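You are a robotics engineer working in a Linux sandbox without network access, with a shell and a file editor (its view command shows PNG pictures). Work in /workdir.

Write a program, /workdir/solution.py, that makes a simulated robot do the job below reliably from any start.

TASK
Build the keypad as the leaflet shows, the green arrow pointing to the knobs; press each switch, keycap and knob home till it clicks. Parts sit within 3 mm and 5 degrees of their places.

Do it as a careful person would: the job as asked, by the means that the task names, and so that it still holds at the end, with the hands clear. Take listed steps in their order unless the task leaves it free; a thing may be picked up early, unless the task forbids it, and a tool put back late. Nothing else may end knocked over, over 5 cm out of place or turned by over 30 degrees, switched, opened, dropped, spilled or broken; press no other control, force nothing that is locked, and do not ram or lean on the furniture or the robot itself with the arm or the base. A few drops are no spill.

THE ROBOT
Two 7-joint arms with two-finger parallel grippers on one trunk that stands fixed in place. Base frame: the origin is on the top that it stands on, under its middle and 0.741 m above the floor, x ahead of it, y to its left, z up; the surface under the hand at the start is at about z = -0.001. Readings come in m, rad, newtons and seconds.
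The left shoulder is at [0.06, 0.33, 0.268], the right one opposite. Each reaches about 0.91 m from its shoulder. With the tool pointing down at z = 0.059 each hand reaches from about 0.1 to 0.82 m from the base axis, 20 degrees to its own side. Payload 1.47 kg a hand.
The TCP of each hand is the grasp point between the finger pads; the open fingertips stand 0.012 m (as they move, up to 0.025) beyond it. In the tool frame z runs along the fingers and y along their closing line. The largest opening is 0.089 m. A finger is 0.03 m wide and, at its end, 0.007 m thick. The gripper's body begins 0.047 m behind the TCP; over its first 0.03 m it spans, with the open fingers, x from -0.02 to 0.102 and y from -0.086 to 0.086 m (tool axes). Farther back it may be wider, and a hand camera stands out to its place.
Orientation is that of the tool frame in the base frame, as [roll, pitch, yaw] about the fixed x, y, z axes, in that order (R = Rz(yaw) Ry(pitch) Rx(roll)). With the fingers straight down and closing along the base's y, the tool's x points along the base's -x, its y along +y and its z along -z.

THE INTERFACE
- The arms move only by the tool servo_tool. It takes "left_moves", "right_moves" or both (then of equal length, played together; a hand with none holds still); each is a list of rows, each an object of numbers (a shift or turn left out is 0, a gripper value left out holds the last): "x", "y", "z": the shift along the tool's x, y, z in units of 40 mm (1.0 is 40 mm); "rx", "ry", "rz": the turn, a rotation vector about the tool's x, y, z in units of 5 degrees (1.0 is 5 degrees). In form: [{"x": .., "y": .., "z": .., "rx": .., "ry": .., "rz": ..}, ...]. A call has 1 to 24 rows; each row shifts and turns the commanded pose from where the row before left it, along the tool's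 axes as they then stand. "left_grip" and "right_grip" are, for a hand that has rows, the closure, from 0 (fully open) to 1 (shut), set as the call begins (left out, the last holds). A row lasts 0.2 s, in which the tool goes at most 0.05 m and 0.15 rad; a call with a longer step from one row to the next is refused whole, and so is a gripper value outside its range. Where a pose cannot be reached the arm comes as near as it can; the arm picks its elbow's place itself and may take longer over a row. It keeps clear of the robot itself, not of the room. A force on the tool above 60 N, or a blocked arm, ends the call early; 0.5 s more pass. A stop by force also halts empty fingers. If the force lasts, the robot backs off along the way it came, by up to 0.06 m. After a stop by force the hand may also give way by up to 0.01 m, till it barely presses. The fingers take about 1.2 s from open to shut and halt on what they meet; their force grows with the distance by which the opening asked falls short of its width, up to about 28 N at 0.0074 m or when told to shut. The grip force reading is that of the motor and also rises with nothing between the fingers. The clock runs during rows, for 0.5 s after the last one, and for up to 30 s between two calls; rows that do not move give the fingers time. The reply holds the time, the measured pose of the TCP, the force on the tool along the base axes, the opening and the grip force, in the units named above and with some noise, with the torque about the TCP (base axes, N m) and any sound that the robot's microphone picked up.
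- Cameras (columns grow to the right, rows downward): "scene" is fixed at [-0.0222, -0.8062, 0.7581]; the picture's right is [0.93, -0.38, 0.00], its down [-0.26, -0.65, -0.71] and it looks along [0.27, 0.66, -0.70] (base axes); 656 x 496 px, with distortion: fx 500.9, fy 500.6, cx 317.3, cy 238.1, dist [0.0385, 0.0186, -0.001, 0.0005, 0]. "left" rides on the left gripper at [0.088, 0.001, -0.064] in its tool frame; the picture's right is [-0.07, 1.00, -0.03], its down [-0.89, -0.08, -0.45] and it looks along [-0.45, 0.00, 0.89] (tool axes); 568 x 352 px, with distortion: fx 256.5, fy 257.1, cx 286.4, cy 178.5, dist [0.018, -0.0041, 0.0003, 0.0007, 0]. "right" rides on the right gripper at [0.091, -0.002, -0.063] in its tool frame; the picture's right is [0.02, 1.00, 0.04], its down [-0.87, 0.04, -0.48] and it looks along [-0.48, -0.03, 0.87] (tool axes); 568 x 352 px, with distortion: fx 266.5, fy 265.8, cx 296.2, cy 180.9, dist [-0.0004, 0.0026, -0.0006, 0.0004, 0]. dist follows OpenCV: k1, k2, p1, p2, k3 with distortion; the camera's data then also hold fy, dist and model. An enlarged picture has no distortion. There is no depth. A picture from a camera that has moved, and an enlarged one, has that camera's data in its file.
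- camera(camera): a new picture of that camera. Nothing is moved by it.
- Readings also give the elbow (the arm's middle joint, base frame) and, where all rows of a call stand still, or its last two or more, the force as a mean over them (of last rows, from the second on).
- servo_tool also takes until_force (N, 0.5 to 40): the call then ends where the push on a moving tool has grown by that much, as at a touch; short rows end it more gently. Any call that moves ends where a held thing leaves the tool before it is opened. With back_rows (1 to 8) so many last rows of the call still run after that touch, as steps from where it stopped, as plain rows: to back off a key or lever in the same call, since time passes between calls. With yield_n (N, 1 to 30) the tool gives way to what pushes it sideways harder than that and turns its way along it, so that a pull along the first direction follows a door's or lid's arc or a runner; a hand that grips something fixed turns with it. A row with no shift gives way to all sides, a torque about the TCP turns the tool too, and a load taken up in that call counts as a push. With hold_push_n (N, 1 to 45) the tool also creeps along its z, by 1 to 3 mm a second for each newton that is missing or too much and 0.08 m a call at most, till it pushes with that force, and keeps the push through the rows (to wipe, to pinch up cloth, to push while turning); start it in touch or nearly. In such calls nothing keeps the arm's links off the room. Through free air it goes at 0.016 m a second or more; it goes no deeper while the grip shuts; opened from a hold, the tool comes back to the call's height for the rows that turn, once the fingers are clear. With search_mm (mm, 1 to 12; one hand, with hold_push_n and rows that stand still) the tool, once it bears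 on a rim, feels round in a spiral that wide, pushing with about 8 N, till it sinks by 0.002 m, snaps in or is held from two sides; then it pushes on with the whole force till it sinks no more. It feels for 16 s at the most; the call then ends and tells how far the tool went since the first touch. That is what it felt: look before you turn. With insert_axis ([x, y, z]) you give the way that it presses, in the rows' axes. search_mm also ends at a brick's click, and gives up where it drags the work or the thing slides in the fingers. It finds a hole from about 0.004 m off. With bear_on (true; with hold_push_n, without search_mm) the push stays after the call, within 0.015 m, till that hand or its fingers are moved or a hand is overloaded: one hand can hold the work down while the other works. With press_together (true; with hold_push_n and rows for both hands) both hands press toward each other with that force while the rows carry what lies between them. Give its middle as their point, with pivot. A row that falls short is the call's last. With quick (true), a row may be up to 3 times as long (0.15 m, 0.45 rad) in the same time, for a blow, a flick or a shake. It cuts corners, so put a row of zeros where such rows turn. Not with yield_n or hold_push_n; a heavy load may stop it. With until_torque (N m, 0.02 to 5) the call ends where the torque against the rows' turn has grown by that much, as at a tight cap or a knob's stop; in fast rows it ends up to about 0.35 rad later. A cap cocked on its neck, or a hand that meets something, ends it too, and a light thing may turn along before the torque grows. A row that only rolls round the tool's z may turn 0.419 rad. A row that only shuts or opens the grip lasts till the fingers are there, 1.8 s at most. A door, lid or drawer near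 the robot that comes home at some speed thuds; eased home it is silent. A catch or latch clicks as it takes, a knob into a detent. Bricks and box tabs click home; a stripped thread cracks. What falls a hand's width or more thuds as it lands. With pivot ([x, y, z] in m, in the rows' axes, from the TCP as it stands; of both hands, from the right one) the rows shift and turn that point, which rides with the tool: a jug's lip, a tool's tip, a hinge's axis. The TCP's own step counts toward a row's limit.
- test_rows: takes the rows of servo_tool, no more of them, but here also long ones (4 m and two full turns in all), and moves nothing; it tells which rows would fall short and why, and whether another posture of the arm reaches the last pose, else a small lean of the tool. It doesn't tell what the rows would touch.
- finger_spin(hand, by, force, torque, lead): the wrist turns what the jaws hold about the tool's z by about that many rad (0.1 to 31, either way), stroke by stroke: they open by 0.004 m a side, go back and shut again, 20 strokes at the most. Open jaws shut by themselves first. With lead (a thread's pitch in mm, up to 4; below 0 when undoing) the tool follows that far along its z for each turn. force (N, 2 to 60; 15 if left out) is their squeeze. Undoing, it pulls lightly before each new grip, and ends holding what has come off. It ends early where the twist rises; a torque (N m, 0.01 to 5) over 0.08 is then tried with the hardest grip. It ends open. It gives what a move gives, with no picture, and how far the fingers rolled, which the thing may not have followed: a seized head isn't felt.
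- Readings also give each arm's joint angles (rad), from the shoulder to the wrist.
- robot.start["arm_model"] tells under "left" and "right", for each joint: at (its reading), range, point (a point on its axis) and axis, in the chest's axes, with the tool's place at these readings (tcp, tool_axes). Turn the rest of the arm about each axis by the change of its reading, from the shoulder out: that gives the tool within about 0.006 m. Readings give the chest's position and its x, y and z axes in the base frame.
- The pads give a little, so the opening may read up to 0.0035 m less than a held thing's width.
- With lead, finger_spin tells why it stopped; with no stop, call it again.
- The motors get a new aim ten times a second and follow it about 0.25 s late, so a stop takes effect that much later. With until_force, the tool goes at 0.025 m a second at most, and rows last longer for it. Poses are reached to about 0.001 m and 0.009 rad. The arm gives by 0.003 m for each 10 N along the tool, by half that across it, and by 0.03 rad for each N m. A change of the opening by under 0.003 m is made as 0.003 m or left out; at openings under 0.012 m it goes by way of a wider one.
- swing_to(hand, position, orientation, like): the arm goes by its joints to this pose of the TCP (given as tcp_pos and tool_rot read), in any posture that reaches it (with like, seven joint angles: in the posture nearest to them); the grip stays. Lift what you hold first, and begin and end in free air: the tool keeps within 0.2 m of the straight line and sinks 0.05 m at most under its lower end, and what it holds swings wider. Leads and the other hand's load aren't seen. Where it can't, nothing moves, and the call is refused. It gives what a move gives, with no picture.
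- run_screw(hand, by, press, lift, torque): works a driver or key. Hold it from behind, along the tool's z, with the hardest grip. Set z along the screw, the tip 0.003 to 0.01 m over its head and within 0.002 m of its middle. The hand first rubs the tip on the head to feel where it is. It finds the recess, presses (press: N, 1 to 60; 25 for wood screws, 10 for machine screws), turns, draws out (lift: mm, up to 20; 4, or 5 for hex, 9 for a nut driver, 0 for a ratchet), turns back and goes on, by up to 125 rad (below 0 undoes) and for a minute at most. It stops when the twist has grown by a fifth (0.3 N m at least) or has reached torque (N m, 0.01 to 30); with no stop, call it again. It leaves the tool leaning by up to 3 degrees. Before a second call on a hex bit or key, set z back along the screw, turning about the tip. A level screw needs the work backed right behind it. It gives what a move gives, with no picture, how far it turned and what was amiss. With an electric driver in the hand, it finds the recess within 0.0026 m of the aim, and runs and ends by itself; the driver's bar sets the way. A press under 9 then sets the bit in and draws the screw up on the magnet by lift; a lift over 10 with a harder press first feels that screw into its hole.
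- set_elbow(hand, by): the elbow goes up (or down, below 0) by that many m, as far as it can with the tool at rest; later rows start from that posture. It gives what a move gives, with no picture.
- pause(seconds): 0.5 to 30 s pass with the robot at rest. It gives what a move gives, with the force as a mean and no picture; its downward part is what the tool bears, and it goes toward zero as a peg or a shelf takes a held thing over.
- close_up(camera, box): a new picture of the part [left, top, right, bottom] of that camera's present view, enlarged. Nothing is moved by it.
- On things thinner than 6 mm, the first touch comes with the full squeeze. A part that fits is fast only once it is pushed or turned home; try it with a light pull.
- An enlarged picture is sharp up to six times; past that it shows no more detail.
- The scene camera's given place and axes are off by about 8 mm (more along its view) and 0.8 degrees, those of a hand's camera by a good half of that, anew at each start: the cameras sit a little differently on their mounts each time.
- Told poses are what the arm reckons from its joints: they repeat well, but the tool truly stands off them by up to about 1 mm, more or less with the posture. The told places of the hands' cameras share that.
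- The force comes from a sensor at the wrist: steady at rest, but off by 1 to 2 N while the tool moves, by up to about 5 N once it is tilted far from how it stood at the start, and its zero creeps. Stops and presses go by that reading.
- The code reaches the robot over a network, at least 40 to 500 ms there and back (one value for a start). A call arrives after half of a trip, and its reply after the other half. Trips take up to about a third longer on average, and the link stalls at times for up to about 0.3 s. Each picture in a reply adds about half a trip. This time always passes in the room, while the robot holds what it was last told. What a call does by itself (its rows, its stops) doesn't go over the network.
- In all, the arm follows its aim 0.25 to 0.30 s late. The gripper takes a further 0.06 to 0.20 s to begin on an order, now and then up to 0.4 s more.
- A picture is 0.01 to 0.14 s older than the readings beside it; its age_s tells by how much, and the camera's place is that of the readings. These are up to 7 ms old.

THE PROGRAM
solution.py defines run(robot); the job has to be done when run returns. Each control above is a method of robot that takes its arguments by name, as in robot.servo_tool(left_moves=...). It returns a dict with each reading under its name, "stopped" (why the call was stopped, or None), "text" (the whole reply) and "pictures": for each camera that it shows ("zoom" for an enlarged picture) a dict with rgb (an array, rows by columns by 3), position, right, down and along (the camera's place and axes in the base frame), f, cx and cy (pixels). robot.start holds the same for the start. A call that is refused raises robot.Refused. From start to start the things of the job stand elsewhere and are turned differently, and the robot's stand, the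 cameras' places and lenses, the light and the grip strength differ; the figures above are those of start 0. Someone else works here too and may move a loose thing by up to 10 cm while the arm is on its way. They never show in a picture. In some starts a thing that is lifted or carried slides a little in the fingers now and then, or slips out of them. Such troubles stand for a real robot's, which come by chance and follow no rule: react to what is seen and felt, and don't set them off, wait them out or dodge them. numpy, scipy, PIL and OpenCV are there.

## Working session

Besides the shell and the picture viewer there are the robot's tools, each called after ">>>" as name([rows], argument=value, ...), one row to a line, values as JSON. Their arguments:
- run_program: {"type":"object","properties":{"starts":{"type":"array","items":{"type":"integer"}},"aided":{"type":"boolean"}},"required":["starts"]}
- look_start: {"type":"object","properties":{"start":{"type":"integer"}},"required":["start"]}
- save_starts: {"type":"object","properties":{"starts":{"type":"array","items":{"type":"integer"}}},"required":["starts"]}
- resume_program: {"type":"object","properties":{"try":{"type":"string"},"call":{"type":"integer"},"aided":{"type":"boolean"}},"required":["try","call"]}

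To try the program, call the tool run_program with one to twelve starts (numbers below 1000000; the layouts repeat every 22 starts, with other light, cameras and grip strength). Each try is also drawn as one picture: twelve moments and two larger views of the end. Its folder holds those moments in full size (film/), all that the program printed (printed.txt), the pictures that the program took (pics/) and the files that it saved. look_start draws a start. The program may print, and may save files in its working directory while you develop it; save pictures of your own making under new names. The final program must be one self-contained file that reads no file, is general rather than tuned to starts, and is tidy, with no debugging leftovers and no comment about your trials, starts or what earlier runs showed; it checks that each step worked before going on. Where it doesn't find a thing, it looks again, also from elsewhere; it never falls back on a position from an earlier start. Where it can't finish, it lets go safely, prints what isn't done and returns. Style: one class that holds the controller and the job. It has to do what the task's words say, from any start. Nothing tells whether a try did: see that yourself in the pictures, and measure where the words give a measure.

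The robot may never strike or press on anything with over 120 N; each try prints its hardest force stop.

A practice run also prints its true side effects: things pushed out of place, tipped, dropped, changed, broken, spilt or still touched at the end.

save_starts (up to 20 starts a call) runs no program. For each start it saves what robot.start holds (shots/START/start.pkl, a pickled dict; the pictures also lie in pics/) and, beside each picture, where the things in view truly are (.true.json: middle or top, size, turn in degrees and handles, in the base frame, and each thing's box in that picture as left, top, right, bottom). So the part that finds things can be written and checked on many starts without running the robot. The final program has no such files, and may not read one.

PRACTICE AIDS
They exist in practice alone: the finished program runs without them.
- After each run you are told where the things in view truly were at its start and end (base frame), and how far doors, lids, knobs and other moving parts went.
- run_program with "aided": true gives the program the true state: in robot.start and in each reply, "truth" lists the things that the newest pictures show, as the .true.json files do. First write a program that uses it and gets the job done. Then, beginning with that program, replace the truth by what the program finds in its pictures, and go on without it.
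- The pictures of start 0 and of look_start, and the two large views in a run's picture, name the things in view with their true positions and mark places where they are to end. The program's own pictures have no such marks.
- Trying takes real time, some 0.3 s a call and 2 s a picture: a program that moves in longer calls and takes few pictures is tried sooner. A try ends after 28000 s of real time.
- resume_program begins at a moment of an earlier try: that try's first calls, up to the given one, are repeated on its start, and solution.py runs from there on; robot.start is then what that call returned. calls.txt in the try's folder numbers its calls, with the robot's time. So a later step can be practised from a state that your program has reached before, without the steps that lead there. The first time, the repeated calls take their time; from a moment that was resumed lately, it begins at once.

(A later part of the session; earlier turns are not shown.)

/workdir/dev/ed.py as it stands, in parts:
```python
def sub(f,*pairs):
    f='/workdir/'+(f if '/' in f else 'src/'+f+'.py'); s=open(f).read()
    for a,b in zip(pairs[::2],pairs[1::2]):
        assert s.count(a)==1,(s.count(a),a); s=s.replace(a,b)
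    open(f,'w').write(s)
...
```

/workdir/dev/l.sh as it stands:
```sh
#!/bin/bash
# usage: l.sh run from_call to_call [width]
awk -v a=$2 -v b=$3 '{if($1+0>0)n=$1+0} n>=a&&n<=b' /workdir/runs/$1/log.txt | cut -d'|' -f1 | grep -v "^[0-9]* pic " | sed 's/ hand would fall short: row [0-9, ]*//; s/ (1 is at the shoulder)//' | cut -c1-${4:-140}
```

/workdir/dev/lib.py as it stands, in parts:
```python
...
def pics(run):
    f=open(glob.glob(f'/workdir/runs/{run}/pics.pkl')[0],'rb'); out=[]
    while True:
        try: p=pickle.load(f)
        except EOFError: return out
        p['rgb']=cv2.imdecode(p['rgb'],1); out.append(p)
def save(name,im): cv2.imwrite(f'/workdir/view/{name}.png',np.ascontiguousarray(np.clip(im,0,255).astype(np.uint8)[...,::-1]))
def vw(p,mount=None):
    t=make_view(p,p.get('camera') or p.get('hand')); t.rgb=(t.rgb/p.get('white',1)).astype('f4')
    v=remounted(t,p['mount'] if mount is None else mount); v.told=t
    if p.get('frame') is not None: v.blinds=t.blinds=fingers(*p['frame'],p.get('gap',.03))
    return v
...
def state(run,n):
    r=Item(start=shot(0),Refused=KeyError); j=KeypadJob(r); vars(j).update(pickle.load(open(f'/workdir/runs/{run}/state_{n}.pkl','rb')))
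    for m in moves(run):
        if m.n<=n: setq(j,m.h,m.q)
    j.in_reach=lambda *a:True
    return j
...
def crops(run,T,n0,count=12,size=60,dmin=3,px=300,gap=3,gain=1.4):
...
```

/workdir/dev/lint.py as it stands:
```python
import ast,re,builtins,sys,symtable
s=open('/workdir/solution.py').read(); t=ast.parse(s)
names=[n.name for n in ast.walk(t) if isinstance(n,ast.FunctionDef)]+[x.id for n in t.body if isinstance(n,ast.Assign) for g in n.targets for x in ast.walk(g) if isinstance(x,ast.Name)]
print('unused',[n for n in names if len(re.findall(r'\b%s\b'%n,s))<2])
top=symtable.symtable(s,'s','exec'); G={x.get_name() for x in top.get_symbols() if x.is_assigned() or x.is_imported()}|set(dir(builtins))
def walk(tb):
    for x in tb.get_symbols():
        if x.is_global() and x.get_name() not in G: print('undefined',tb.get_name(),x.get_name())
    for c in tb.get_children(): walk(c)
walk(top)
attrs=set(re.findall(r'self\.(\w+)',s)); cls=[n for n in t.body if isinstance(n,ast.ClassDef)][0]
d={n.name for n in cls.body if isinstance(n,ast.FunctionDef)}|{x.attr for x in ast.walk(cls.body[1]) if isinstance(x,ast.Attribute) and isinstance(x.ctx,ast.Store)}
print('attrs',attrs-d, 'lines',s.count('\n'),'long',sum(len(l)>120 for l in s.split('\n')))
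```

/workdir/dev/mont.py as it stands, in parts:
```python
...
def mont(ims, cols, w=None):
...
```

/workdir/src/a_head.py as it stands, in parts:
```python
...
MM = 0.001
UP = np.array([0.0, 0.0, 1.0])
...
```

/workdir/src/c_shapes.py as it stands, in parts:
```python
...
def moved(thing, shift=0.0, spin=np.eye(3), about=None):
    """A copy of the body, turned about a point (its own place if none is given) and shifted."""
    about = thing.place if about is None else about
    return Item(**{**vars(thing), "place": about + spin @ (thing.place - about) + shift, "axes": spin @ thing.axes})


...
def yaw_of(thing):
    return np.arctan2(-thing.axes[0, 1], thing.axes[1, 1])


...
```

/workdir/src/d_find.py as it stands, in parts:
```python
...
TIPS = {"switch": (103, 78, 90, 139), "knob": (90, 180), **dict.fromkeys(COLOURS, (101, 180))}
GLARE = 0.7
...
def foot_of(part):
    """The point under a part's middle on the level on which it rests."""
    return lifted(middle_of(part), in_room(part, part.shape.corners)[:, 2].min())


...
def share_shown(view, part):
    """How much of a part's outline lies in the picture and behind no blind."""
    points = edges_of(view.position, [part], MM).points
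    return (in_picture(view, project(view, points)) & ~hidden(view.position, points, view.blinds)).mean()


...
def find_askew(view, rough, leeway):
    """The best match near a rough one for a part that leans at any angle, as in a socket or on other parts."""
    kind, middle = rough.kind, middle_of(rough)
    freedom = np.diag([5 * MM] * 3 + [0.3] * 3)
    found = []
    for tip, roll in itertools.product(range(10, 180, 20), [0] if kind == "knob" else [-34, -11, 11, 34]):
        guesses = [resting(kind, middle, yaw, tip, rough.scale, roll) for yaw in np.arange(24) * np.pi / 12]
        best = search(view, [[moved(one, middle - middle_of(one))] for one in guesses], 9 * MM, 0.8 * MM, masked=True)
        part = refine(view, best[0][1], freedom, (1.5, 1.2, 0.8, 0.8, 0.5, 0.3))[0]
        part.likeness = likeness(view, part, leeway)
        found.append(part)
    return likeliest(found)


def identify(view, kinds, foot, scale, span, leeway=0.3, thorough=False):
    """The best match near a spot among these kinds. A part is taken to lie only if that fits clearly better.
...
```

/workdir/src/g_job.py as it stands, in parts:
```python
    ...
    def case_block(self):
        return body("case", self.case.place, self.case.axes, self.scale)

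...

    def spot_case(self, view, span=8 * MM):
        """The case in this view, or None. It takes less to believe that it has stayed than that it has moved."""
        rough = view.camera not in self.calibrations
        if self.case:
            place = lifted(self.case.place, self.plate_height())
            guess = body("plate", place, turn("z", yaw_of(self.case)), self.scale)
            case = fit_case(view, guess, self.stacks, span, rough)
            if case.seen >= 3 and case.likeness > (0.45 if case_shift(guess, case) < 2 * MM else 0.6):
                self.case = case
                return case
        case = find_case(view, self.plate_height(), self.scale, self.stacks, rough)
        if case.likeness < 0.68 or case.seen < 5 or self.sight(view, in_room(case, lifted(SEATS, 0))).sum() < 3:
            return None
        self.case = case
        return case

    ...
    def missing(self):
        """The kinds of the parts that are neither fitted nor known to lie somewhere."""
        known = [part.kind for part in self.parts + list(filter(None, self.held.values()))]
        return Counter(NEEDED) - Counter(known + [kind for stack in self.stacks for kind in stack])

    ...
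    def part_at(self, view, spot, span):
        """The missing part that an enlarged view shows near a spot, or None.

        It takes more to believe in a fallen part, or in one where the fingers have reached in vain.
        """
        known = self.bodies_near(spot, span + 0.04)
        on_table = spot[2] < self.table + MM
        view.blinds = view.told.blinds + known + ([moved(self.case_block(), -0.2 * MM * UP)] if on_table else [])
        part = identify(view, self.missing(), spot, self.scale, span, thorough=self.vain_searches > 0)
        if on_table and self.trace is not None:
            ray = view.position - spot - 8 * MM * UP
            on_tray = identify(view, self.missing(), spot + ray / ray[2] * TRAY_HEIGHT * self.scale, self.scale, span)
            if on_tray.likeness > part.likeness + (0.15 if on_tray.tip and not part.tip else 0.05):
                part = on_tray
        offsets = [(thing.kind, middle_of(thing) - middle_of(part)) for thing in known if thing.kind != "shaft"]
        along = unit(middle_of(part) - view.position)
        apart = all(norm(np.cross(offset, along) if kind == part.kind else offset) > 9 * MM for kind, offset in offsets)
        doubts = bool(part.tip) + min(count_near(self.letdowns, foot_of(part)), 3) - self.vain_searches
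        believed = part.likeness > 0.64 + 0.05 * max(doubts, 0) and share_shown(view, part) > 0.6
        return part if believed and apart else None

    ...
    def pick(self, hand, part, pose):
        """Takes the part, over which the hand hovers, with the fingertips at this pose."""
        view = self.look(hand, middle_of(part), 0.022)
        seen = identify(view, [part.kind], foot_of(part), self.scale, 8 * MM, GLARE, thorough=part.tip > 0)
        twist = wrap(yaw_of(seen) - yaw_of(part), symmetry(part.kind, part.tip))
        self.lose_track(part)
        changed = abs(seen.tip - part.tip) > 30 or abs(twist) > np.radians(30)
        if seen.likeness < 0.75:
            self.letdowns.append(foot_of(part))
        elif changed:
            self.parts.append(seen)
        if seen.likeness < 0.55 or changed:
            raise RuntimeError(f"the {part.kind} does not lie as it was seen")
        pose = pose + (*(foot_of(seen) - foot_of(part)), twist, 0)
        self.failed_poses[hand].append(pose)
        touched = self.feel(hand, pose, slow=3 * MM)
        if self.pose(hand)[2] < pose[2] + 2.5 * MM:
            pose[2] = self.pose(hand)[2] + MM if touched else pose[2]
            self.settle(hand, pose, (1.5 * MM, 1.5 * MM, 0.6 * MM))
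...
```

```bash
cd /workdir && cat dev/ed.py | head -30; cat > /tmp/e.py <<'E'
exec(open('/workdir/dev/ed.py').read())
sub('g_job','''    def spot_case(self, view, span=8 * MM):''','''    def screens(self, spot):
        """The case as a blind, if this spot is on the table, where the case may stand in front of it."""
        return [moved(self.case_block(), -0.2 * MM * UP)] if spot[2] < self.table + 4 * MM else []

    def spot_case(self, view, span=8 * MM):''',
'''        view.blinds = view.told.blinds + known + ([moved(self.case_block(), -0.2 * MM * UP)] if on_table else [])
        part = identify(view, self.missing(), spot, self.scale, span, thorough=self.vain_searches > 0)''',
'''        view.blinds = view.told.blinds + known + self.screens(spot)
        part = identify(view, self.missing(), spot, self.scale, span, thorough=self.vain_searches > int(on_table))''',
'''        seen = identify(view, [part.kind], foot_of(part), self.scale, 8 * MM, GLARE, thorough=part.tip > 0)''',
'''        view.blinds = view.blinds + self.screens(foot_of(part))
        leaning = part.tip not in (0, *TIPS[part.kind])
        seen = identify(view, [part.kind], foot_of(part), self.scale, 8 * MM, GLARE, thorough=leaning)''',
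'''        if seen.likeness < 0.75:
            self.letdowns.append(foot_of(part))
''','''        if seen.likeness < 0.75:
            self.letdowns.append(foot_of(part))
            self.failed_poses[hand].append(pose)
''')
sub('d_find','range(10, 180, 20)','range(12, 180, 20)')
E
python /tmp/e.py; cat > /tmp/t.py <<'E'
exec(open('/workdir/dev/lib.py').read())
print(sorted(int(f.split('_')[-1][:-4]) for f in glob.glob('/workdir/runs/032_start30/state_*'))[-12:])
j=state('032_start30',1208)
for p in pics('032_start30'):
    if p['n'] in (1216,1233,357,375):
        v=vw(p); f=np.array([.3706,-.0407,j.table]); v.blinds=v.blinds+j.screens(f)
        s=identify(v,['purple'],f,j.scale,8*MM,GLARE); print(p['n'],foot_of(s),s.tip,s.likeness,np.degrees(yaw_of(s)),share_shown(v,s))
E
python /tmp/t.py; dev/l.sh 032_start30 329 380 150 | head -40; cat dev/sab2.py
```

```text
def sub(f,*pairs):
    f='/workdir/'+(f if '/' in f else 'src/'+f+'.py'); s=open(f).read()
    for a,b in zip(pairs[::2],pairs[1::2]):
        assert s.count(a)==1,(s.count(a),a); s=s.replace(a,b)
    open(f,'w').write(s)
def redef(f,name,new):
    """replace a function or method"""
    import re
    f='/workdir/src/'+f+'.py'; s=open(f).read(); m=re.search(r'^( *)def %s\('%name,s,re.M); ind=m.group(1)
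    e=re.compile(r'\n+(?= {0,%d}\S)|\n*\Z'%len(ind)).search(s,m.end())
    open(f,'w').write(s[:m.start()]+new.strip('\n')+s[e.start():] if new else s[:m.start()]+s[e.end():])
[375, 626, 696, 714, 760, 993, 1013, 1030, 1208, 1216, 1233, 1313]
357 [ 0.37  -0.04  -0.003] 180 0.9834543818310965 72.91661739468091 0.4358974358974359
375 [ 0.37  -0.04  -0.003] 180 0.9832562798495266 72.92914909564391 0.4358974358974359
1216 [ 0.37  -0.04  -0.003] 180 0.9830532507065134 72.97727332407999 0.4423076923076923
1233 [ 0.37  -0.04  -0.003] 180 0.9826368230900508 72.95247696097262 0.4423076923076923
329 insert/travel l t526 [332.7 -52.4 68.1 7.2 0.1] F -0.1 -0.5 -0.7 g16.7 
SABOTAGE purple 332.7 -52.4 68.1 7.2 0.1
330 insert/set_opening l t528 [332.6 -52.5 68.1 7.2 0.1] F -0.1 -0.6 -0.6 g50.2 
331 insert/set_opening l t530 [332.8 -52.5 68.9 7.2 0.1] F -0.2 -0.2 -0.8 g0.0 
SETBACK sab dropped
STEP 0 purple n 331 cpu 103
SEEK {'purple': 1}
  # find_part purple [378.2 -31.8 6.1] yaw 176.8 tip 101 like 0.59
  # find_part purple [372.6 -31.4 9.6] yaw -3.4 tip 180 like 0.77
  # find_part purple [368.3 -31.4 17.2] yaw -6.1 tip 101 like 0.63
  # seek_parts PARTS missing {}
DRAG purple [372.6 -31.4 9.6] yaw -3.4 tip 180
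335 park/go_to_any l t536 [478.8 330.4 166.3 0.3 0.1] F 0.1 -0.5 -0.7 g0.0 
337 hover_at_best/travel r t539 [382.1 -41.4 72.6 -45.0 15.0] F -0.4 -0.4 -0.1 g0.0 
338 drag_clear/feel r t544 [382.9 -41.9 12.1 -45.0 15.0] F -0.7 -0.5 0.5 g0.0 TOUCH 
339 fetch/drag_clear r t546 [404.4 -63.7 10.5 -45.1 15.0] F -0.6 -0.3 0.0 g0.0 
SETBACK fit the purple was hemmed in
341 build/get_clear r t549 [403.9 -63.6 72.1 -45.1 15.0] F -0.7 -0.2 -0.2 g0.0 
STEP 0 purple n 341 cpu 105
SEEK {'purple': 1}
350 survey/travel r t559 [405.1 -86.8 197.0 -5.3 0.1] F -0.7 0.1 -0.1 g0.0 
  # find_part purple [464.4 -228.4 9.6] yaw 31.5 tip 180 like 0.60
  # find_part purple [375.7 -42.3 6.1] yaw 163.1 tip 101 like 0.68
  # find_part purple [370.3 -40.6 9.6] yaw 73.1 tip 180 like 0.74
  # find_part purple [364.3 -38.7 17.2] yaw -17.9 tip 101 like 0.64
  # find_part purple [374.8 -42.3 20.7] yaw 70.5 tip 180 like 0.55
  # seek_parts PARTS missing {}
356 fetch/travel r t568 [375.4 -41.6 75.6 163.0 -25.0] F -0.6 0.0 -0.2 g24.7 
  # find_part purple [370.4 -41.4 -3.0] yaw 75.3 like 0.42
  # find_part purple [373.9 -41.6 6.1] yaw 163.0 tip 101 like 0.43
  # find_part purple [369.8 -40.5 9.6] yaw 73.0 tip 180 like 0.45
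SETBACK fit the purple does not lie as it was seen
STEP 0 purple n 357 cpu 113
SEEK {'purple': 1}
  # find_part purple [369.7 -40.4 9.6] yaw 72.5 tip 180 like 0.60
368 survey/travel r t584 [309.8 -121.7 141.7 66.0 1.9] F -0.7 0.0 0.0 g0.0 
369 survey/travel r t587 [439.9 -157.8 197.2 -13.1 -0.1] F -0.8 0.1 0.0 g0.0 
  # find_part purple [372.6 -32.9 6.1] yaw -102.2 tip 101 like 0.53
  # find_part purple [370.9 -40.7 9.6] yaw 72.9 tip 180 like 0.81
  # find_part purple [367.4 -40.9 17.2] yaw -17.8 tip 101 like 0.51
# saboteur: drops parts over the case (or the tray of layout 5) to practise the recovery
_ins=KeypadJob.insert
def insert(j,h,seat):
    rng=vars(j).setdefault('_rng',np.random.default_rng(int(abs(j.case.place[0])*1e7)))
    todo=vars(j).setdefault('_todo',{int(rng.integers(0,4)),int(rng.integers(4,7)),int(rng.integers(7,11)),int(rng.integers(11,14)),int(rng.integers(14,16))})
    k=sum(len(s)-1 for s in j.stacks)
    if k in todo:
        todo.discard(k)
        at=in_room(j.case,(*rng.uniform(-.8,.8,2)*CASE_HALF,0))

        ps=np.array([j.above(pose_at(at,0,y,j.pose(h)[4])) for y in j.pose(h)[3]+np.arange(8)*np.pi/4])
        if any(j.travel(h,p) for p in j.best_first(h,ps)[:3]):
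            log('SABOTAGE',j.held[h].kind,_p(j.pose(h))); j.held[h]=None; j.trace=j.pose(h)[:3]+rng.uniform(-.03,.03,3)
            j.set_opening(h,.05); j.set_opening(h,0.0)
            log('SETBACK sab dropped'); e=RuntimeError('sab'); e.told=1; raise e
    return _ins(j,h,seat)
KeypadJob.insert=insert
def run(robot):
    r=Spy(robot); j=r.job=KeypadJob(r)
    try: j.work(); log('DONE' if all(k in j.stacks[s] for s,k in j.steps()) else 'GAVE UP')
    except Exception: log('FAILED',traceback.format_exc())
```

```bash
cd /workdir && dev/l.sh 032_start28 815 890 150 | grep -v "travel\|get_clear" | head -48; echo; dev/l.sh 032_start315 628 722 150 | grep -v "travel\|get_clear" | head -40; echo;  dev/l.sh 032_start38 705 720 150 | tail -8; dev/l.sh 032_start65 602 615 150
```

```text
815 press/shift l t1145 [316.2 119.7 31.7 -91.5 -0.3] F -5.1 2.5 14.9 g17.8 
816 press/shift l t1146 [315.9 119.9 30.6 -91.4 -0.2] F -3.7 4.1 19.2 g17.8 heard: snap 
817 press/shift l t1148 [315.8 119.8 30.6 -91.4 -0.3] F -1.5 0.9 3.4 g17.8 
  # push_home PRESS True l blue t-0 -0.3 0.4 8.0 > -0.5 0.2 1.0 push4  > -0.7 0.0 -0.4
818 let_go/set_opening l t1149 [315.8 119.9 29.6 -91.4 -0.3] F -0.5 0.2 -0.1 g24.1 
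819 let_go/rise l t1150 [315.3 120.4 71.8 -91.4 -0.3] F -0.8 0.2 -0.3 g24.1 
STEP 6 red n 819 cpu 350
821 park/go_to_any l t1154 [356.7 626.9 99.0 -75.1 -0.3] F -0.4 -0.1 0.0 g24.1 
  # find_part red [309.3 232.0 -0.6] yaw 75.6 like 0.94
  # find_part red [316.7 230.0 9.1] yaw 163.2 tip 101 like 0.69
  # find_part red [310.9 231.6 12.7] yaw 75.2 tip 180 like 0.68
825 pick/feel r t1163 [309.5 232.8 11.1 -13.6 0.0] F -0.3 0.3 0.9 g25.5 TOUCH 
SETBACK fit the red could not be taken where it was seen
STEP 6 red n 827 cpu 350
SEEK {'red': 1}
  # find_part red [309.4 231.9 -0.6] yaw 75.5 like 0.96
  # find_part red [316.5 229.8 9.1] yaw 165.6 tip 101 like 0.58
  # find_part red [311.0 231.2 12.7] yaw 75.0 tip 180 like 0.65
  # find_part red [311.4 230.9 20.8] yaw -15.1 tip 101 like 0.56
  # find_part red [319.0 231.1 24.5] yaw 75.4 tip 180 like 0.63
  # seek_parts PARTS missing {}
831 park/go_to_any r t1169 [243.2 -145.8 98.7 -14.9 0.0] F 0.2 0.3 0.5 g25.5 
  # find_part red [310.1 231.3 -0.6] yaw 75.3 like 0.90
  # find_part red [308.3 224.1 9.1] yaw 75.3 tip 101 like 0.56
  # find_part red [309.1 229.8 12.7] yaw 75.2 tip 180 like 0.55
835 pick/feel l t1176 [308.3 221.9 13.0 -104.8 19.8] F -0.2 1.5 -0.2 g24.1 TOUCH 
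SETBACK fit the red could not be taken where it was seen
STEP 6 red n 837 cpu 352
SEEK {'red': 1}
  # find_part red [309.9 231.4 -0.6] yaw 74.9 like 0.81
  # seek_parts PARTS missing {}
841 park/go_to_any l t1182 [356.5 626.4 330.2 -74.7 0.0] F -0.7 0.3 -0.2 g24.1 
  # find_part red [309.3 232.3 -0.6] yaw 75.5 like 0.92
  # find_part red [311.2 240.0 9.1] yaw -104.6 tip 101 like 0.63
  # find_part red [309.3 234.0 12.7] yaw 75.3 tip 180 like 0.67
845 pick/feel r t1190 [310.1 231.9 11.0 75.7 0.3] F -0.3 -0.7 1.4 g25.5 TOUCH 
SETBACK fit the red could not be taken where it was seen
STEP 6 red n 847 cpu 353
SEEK {'red': 1}
  # find_part red [309.2 232.4 -0.6] yaw 73.8 like 0.87
  # find_part red [311.5 239.9 9.1] yaw -108.1 tip 101 like 0.61
  # find_part red [310.1 234.5 12.7] yaw 76.9 tip 180 like 0.67
  # find_part red [310.7 234.9 20.8] yaw 77.1 tip 101 like 0.60
  # find_part red [312.2 241.4 24.5] yaw 74.0 tip 180 like 0.53
  # seek_parts PARTS missing {}
DRAG red [309.2 232.4 -0.6] yaw 73.8
852 drag_clear/feel r t1199 [304.1 245.6 16.7 112.5 14.9] F -0.2 -0.1 1.2 g0.0 TOUCH 
853 fetch/drag_clear r t1201 [277.0 235.0 16.7 112.5 15.2] F 0.8 0.1 2.8 g0.0 

  # find_part red [139.3 -13.3 18.9] yaw 59.9 like 0.70
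  # find_part red [141.8 -12.8 32.2] yaw 58.2 tip 180 like 0.52
  # seek_parts PARTS missing {}
  # find_part red [139.2 -13.2 18.9] yaw 58.0 like 0.98
  # find_part red [135.0 -10.4 28.5] yaw -31.1 tip 101 like 0.48
  # find_part red [140.3 -14.7 32.2] yaw 58.5 tip 180 like 0.64
638 pick/feel l t922 [138.8 -14.0 31.7 -31.5 -0.1] F -0.4 0.7 0.8 g26.0 TOUCH 
SETBACK fit the red could not be taken where it was seen
STEP 6 red n 640 cpu 146
SEEK {'red': 1}
  # find_part red [139.1 -13.8 18.9] yaw 58.5 like 0.95
  # find_part red [145.8 -17.6 28.5] yaw 148.3 tip 101 like 0.59
  # find_part red [140.7 -14.4 32.2] yaw 58.4 tip 180 like 0.55
  # seek_parts PARTS missing {}
  # find_part red [139.7 -13.5 18.9] yaw 57.8 like 0.95
  # find_part red [137.7 -12.1 28.5] yaw -26.4 tip 101 like 0.50
  # find_part red [140.7 -15.7 32.2] yaw 60.1 tip 180 like 0.50
655 pick/feel l t937 [131.0 -7.9 33.8 -32.3 -25.1] F -0.2 0.7 -0.1 g26.0 TOUCH 
SETBACK fit the red could not be taken where it was seen
STEP 6 red n 657 cpu 153
SEEK {'red': 1}
  # find_part red [139.2 -13.5 18.9] yaw 58.2 like 0.94
  # find_part red [140.1 -15.7 32.2] yaw 59.3 tip 180 like 0.51
  # seek_parts PARTS missing {}
  # find_part red [138.8 -12.7 18.9] yaw 58.2 like 0.94
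  # find_part red [144.4 -16.2 28.5] yaw 148.0 tip 101 like 0.56
  # find_part red [137.3 -12.0 32.2] yaw 58.3 tip 180 like 0.67
667 pick/feel l t951 [130.4 -8.5 33.5 148.1 20.1] F -0.2 0.9 -0.3 g26.0 TOUCH 
SETBACK fit the red could not be taken where it was seen
STEP 6 red n 669 cpu 155
SEEK {'red': 1}
  # find_part red [138.8 -12.8 18.9] yaw 59.2 like 0.88
  # find_part red [137.8 -11.2 32.2] yaw 58.1 tip 180 like 0.57
  # seek_parts PARTS missing {}
DRAG red [138.8 -12.8 18.9] yaw 59.2
690 drag_clear/feel l t974 [138.4 2.7 34.5 -89.7 -15.2] F 0.4 0.9 0.1 g0.0 TOUCH 
691 fetch/drag_clear l t976 [168.2 1.9 34.1 -89.6 -15.0] F 0.0 0.5 -0.2 g0.0 
SETBACK fit the red was hemmed in
STEP 6 red n 693 cpu 164
SEEK {'red': 1}

  # find_part red [292.5 268.3 -9.9] yaw 4.5 like 0.92
  # find_part red [287.3 267.9 -0.5] yaw 4.3 tip 101 like 0.58
  # find_part red [294.2 268.3 3.1] yaw 4.1 tip 180 like 0.58
717 pick/feel r t1104 [291.4 268.4 1.0 3.9 0.0] F 0.0 -0.4 -0.2 g24.8 TOUCH 
SETBACK fit the red could not be taken where it was seen
719 build/get_clear r t1106 [291.2 268.3 62.5 4.4 0.0] F 0.0 0.0 -0.5 g24.8 
STEP 6 red n 719 cpu 173
SEEK {'red': 1}
602 insert/travel l t795 [306.3 -12.4 62.3 -22.9 0.2] F 0.0 -0.1 -0.2 g16.8 
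SABOTAGE red 306.3 -12.4 62.3 -22.9 0.2
603 insert/set_opening l t796 [306.4 -12.4 62.2 -22.9 0.2] F 0.0 0.1 -0.2 g50.3 
604 insert/set_opening l t798 [306.4 -12.4 62.2 -22.9 0.3] F -0.1 0.0 -0.1 g0.0 
SETBACK sab dropped
STEP 5 red n 604 cpu 111
SEEK {'red': 1}
  # find_part red [317.5 -37.7 -0.2] yaw -151.9 tip 101 like 0.60
  # find_part red [311.9 -38.9 3.3] yaw 28.5 tip 180 like 0.77
  # find_part red [318.4 -39.8 1.8] yaw 13.9 like 0.57
  # find_part red [318.1 -32.8 11.0] yaw -73.2 tip 101 like 0.64
  # find_part red [318.8 -39.9 14.4] yaw 28.4 tip 180 like 0.62
  # seek_parts PARTS missing {}
608 park/go_to_any l t803 [344.8 495.1 90.8 -30.0 -0.3] F 0.4 0.2 0.1 g0.0 
610 fetch/travel r t807 [316.4 -48.0 74.3 -61.4 55.1] F -0.3 -0.8 0.8 g24.8 
  # find_part red [312.0 -39.0 -9.4] yaw 28.6 like 0.46
  # find_part red [306.6 -42.1 -0.2] yaw 28.5 tip 101 like 0.84
  # find_part red [311.5 -39.5 3.3] yaw 28.5 tip 180 like 0.99
612 pick/feel r t810 [316.8 -47.7 24.3 -61.4 54.7] F 0.0 -1.0 1.4 g24.8 TOUCH 
SETBACK fit the red could not be taken where it was seen
614 build/get_clear r t812 [316.7 -48.1 75.3 -61.9 54.9] F -0.3 -1.2 0.5 g24.8 
STEP 5 red n 614 cpu 112
SEEK {'red': 1}
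```

```bash
cd /workdir && cat > /tmp/c.py <<'E'
exec(open('/workdir/dev/lib.py').read())
ims=crops('032_start28',np.array([.309,.232,.006]),822,count=4,size=80,px=300,gap=3)+crops('032_start315',np.array([.139,-.013,.025]),630,count=4,size=80,px=300,gap=3)+crops('032_start38',np.array([.2925,.268,-.004]),712,count=4,size=80,px=300,gap=1)
save('cred',mont(ims,4))
E
python /tmp/c.py;  dev/l.sh 032_start28 853 935 150 | grep -v "travel\|get_clear\|tip 1\|STEP\|SEEK\|PARTS" | head -40
```

```text
853 fetch/drag_clear r t1201 [277.0 235.0 16.7 112.5 15.2] F 0.8 0.1 2.8 g0.0 
SETBACK fit the red was hemmed in
  # find_part red [280.9 220.2 -0.6] yaw 75.1 like 0.92
  # find_part red [280.9 220.2 -0.6] yaw 75.1 like 0.93
861 pick/feel r t1210 [281.4 220.9 10.9 75.1 -0.1] F -0.1 0.5 0.4 g25.9 TOUCH 
SETBACK fit the red could not be taken where it was seen
  # find_part red [281.1 220.3 -0.6] yaw 74.8 like 0.91
  # find_part red [280.9 220.1 -0.6] yaw 74.7 like 0.96
869 pick/feel r t1220 [280.4 219.7 11.0 164.9 0.0] F -0.7 -0.9 2.2 g25.5 TOUCH 
SETBACK fit the red could not be taken where it was seen
  # find_part red [280.8 220.2 -0.6] yaw 74.6 like 0.93
  # find_part red [281.3 220.1 -0.6] yaw 75.1 like 0.96
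878 pick/feel r t1233 [280.9 220.7 11.0 -14.7 0.2] F -0.3 -0.1 1.5 g25.9 TOUCH 
SETBACK fit the red could not be taken where it was seen
  # find_part red [281.1 220.2 -0.6] yaw 75.0 like 0.96
DRAG red [281.1 220.2 -0.6] yaw 75.0
885 drag_clear/feel r t1242 [295.3 226.1 16.9 22.5 15.1] F -0.1 0.1 1.1 g0.0 TOUCH 
886 fetch/drag_clear r t1245 [267.7 214.1 16.7 22.5 15.1] F 0.7 0.9 3.2 g0.0 
SETBACK fit the red was hemmed in
  # find_part red [253.2 207.5 -0.6] yaw 75.4 like 0.89
  # find_part red [253.4 207.3 -0.6] yaw 75.2 like 0.97
894 pick/feel r t1254 [253.8 207.8 0.8 -15.0 0.0] F -0.5 0.2 0.6 g25.9 
895 pick/set_opening r t1255 [253.8 207.8 1.0 -15.0 0.0] F -0.5 0.2 0.9 g17.8 
896 pick/rise r t1256 [254.3 206.7 71.3 -15.0 0.0] F -0.2 0.0 0.2 g17.8 
  # find_held red d[-1.0 0.0 1.3] r[-0.2 0.8 0.1] like 0.97
  # fit_case plate [338.4 108.3 23.2] yaw -91.3 like 0.68 seen 11
901 line_up/feel r t1262 [315.0 92.0 38.6 -91.1 -0.1] F -0.2 -0.1 0.2 g17.8 
  # find_held red d[-0.6 -0.1 0.8] r[-0.3 0.3 -0.1] like 0.95
  # fit_case plate [338.7 110.4 22.7] yaw -91.3 like 0.70 seen 10
904 settle/shift r t1264 [314.5 94.4 38.4 -91.1 -0.1] F -0.4 -0.1 0.7 g17.8 
905 push_home/shift r t1266 [314.7 94.0 31.5 -91.1 -0.1] F -0.3 0.0 1.1 g17.8 TOUCH 
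906 press/shift r t1267 [314.8 94.0 31.4 -91.2 -0.2] F 0.3 -0.8 6.0 g17.8 
907 press/shift r t1268 [314.9 94.0 31.3 -91.2 -0.2] F -1.5 -3.8 12.0 g17.8 
908 press/shift r t1269 [314.9 94.0 31.2 -91.1 -0.5] F -1.8 -2.6 16.1 g17.8 
909 press/shift r t1270 [314.5 93.9 30.5 -91.1 -0.6] F -2.4 -3.1 20.1 g17.8 heard: snap 
910 press/shift r t1271 [314.5 93.9 30.5 -91.1 -0.1] F -0.7 -0.9 3.1 g17.8 
  # push_home PRESS True r red t-0 -0.0 -0.2 8.3 > 0.4 0.0 1.4 push5  > 0.5 -0.2 0.4
911 let_go/set_opening r t1273 [314.6 93.9 29.4 -91.1 -0.1] F -0.4 0.2 0.2 g24.1 
912 let_go/rise r t1274 [314.6 93.4 71.5 -91.1 -0.1] F -0.2 0.2 0.2 g24.1 
  # find_part knob [431.3 -239.5 -0.6] yaw -1.6 like 0.84
```

View /workdir/view/cred.png

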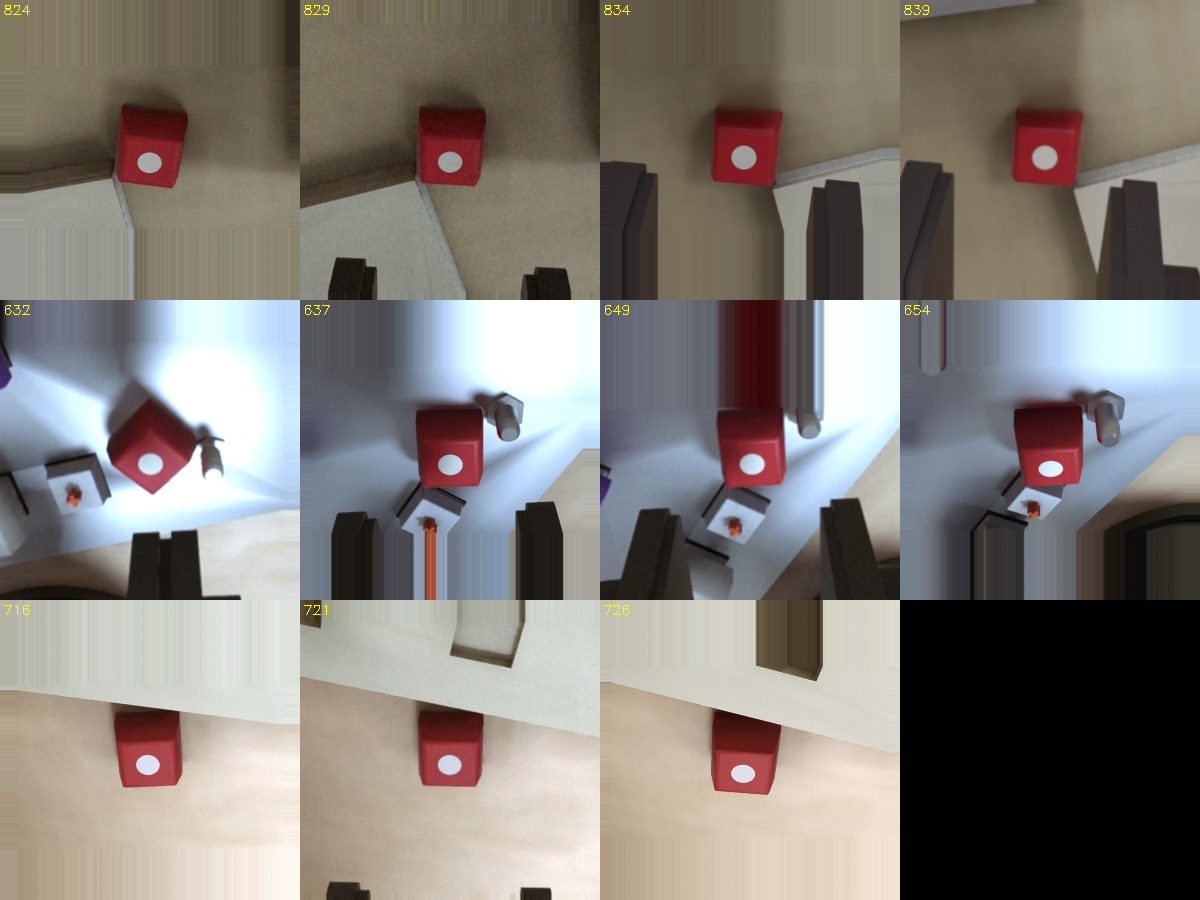

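```bash
cd /workdir && cat src/*.py > solution.py; python dev/lint.py; wc -l solution.py; cp solution.py old/final2.py; mkdir -p old/src7; cp src/* old/src7/
```

```text
unused ['__init__']
attrs set() lines 2009 long 0
2009 solution.py
```

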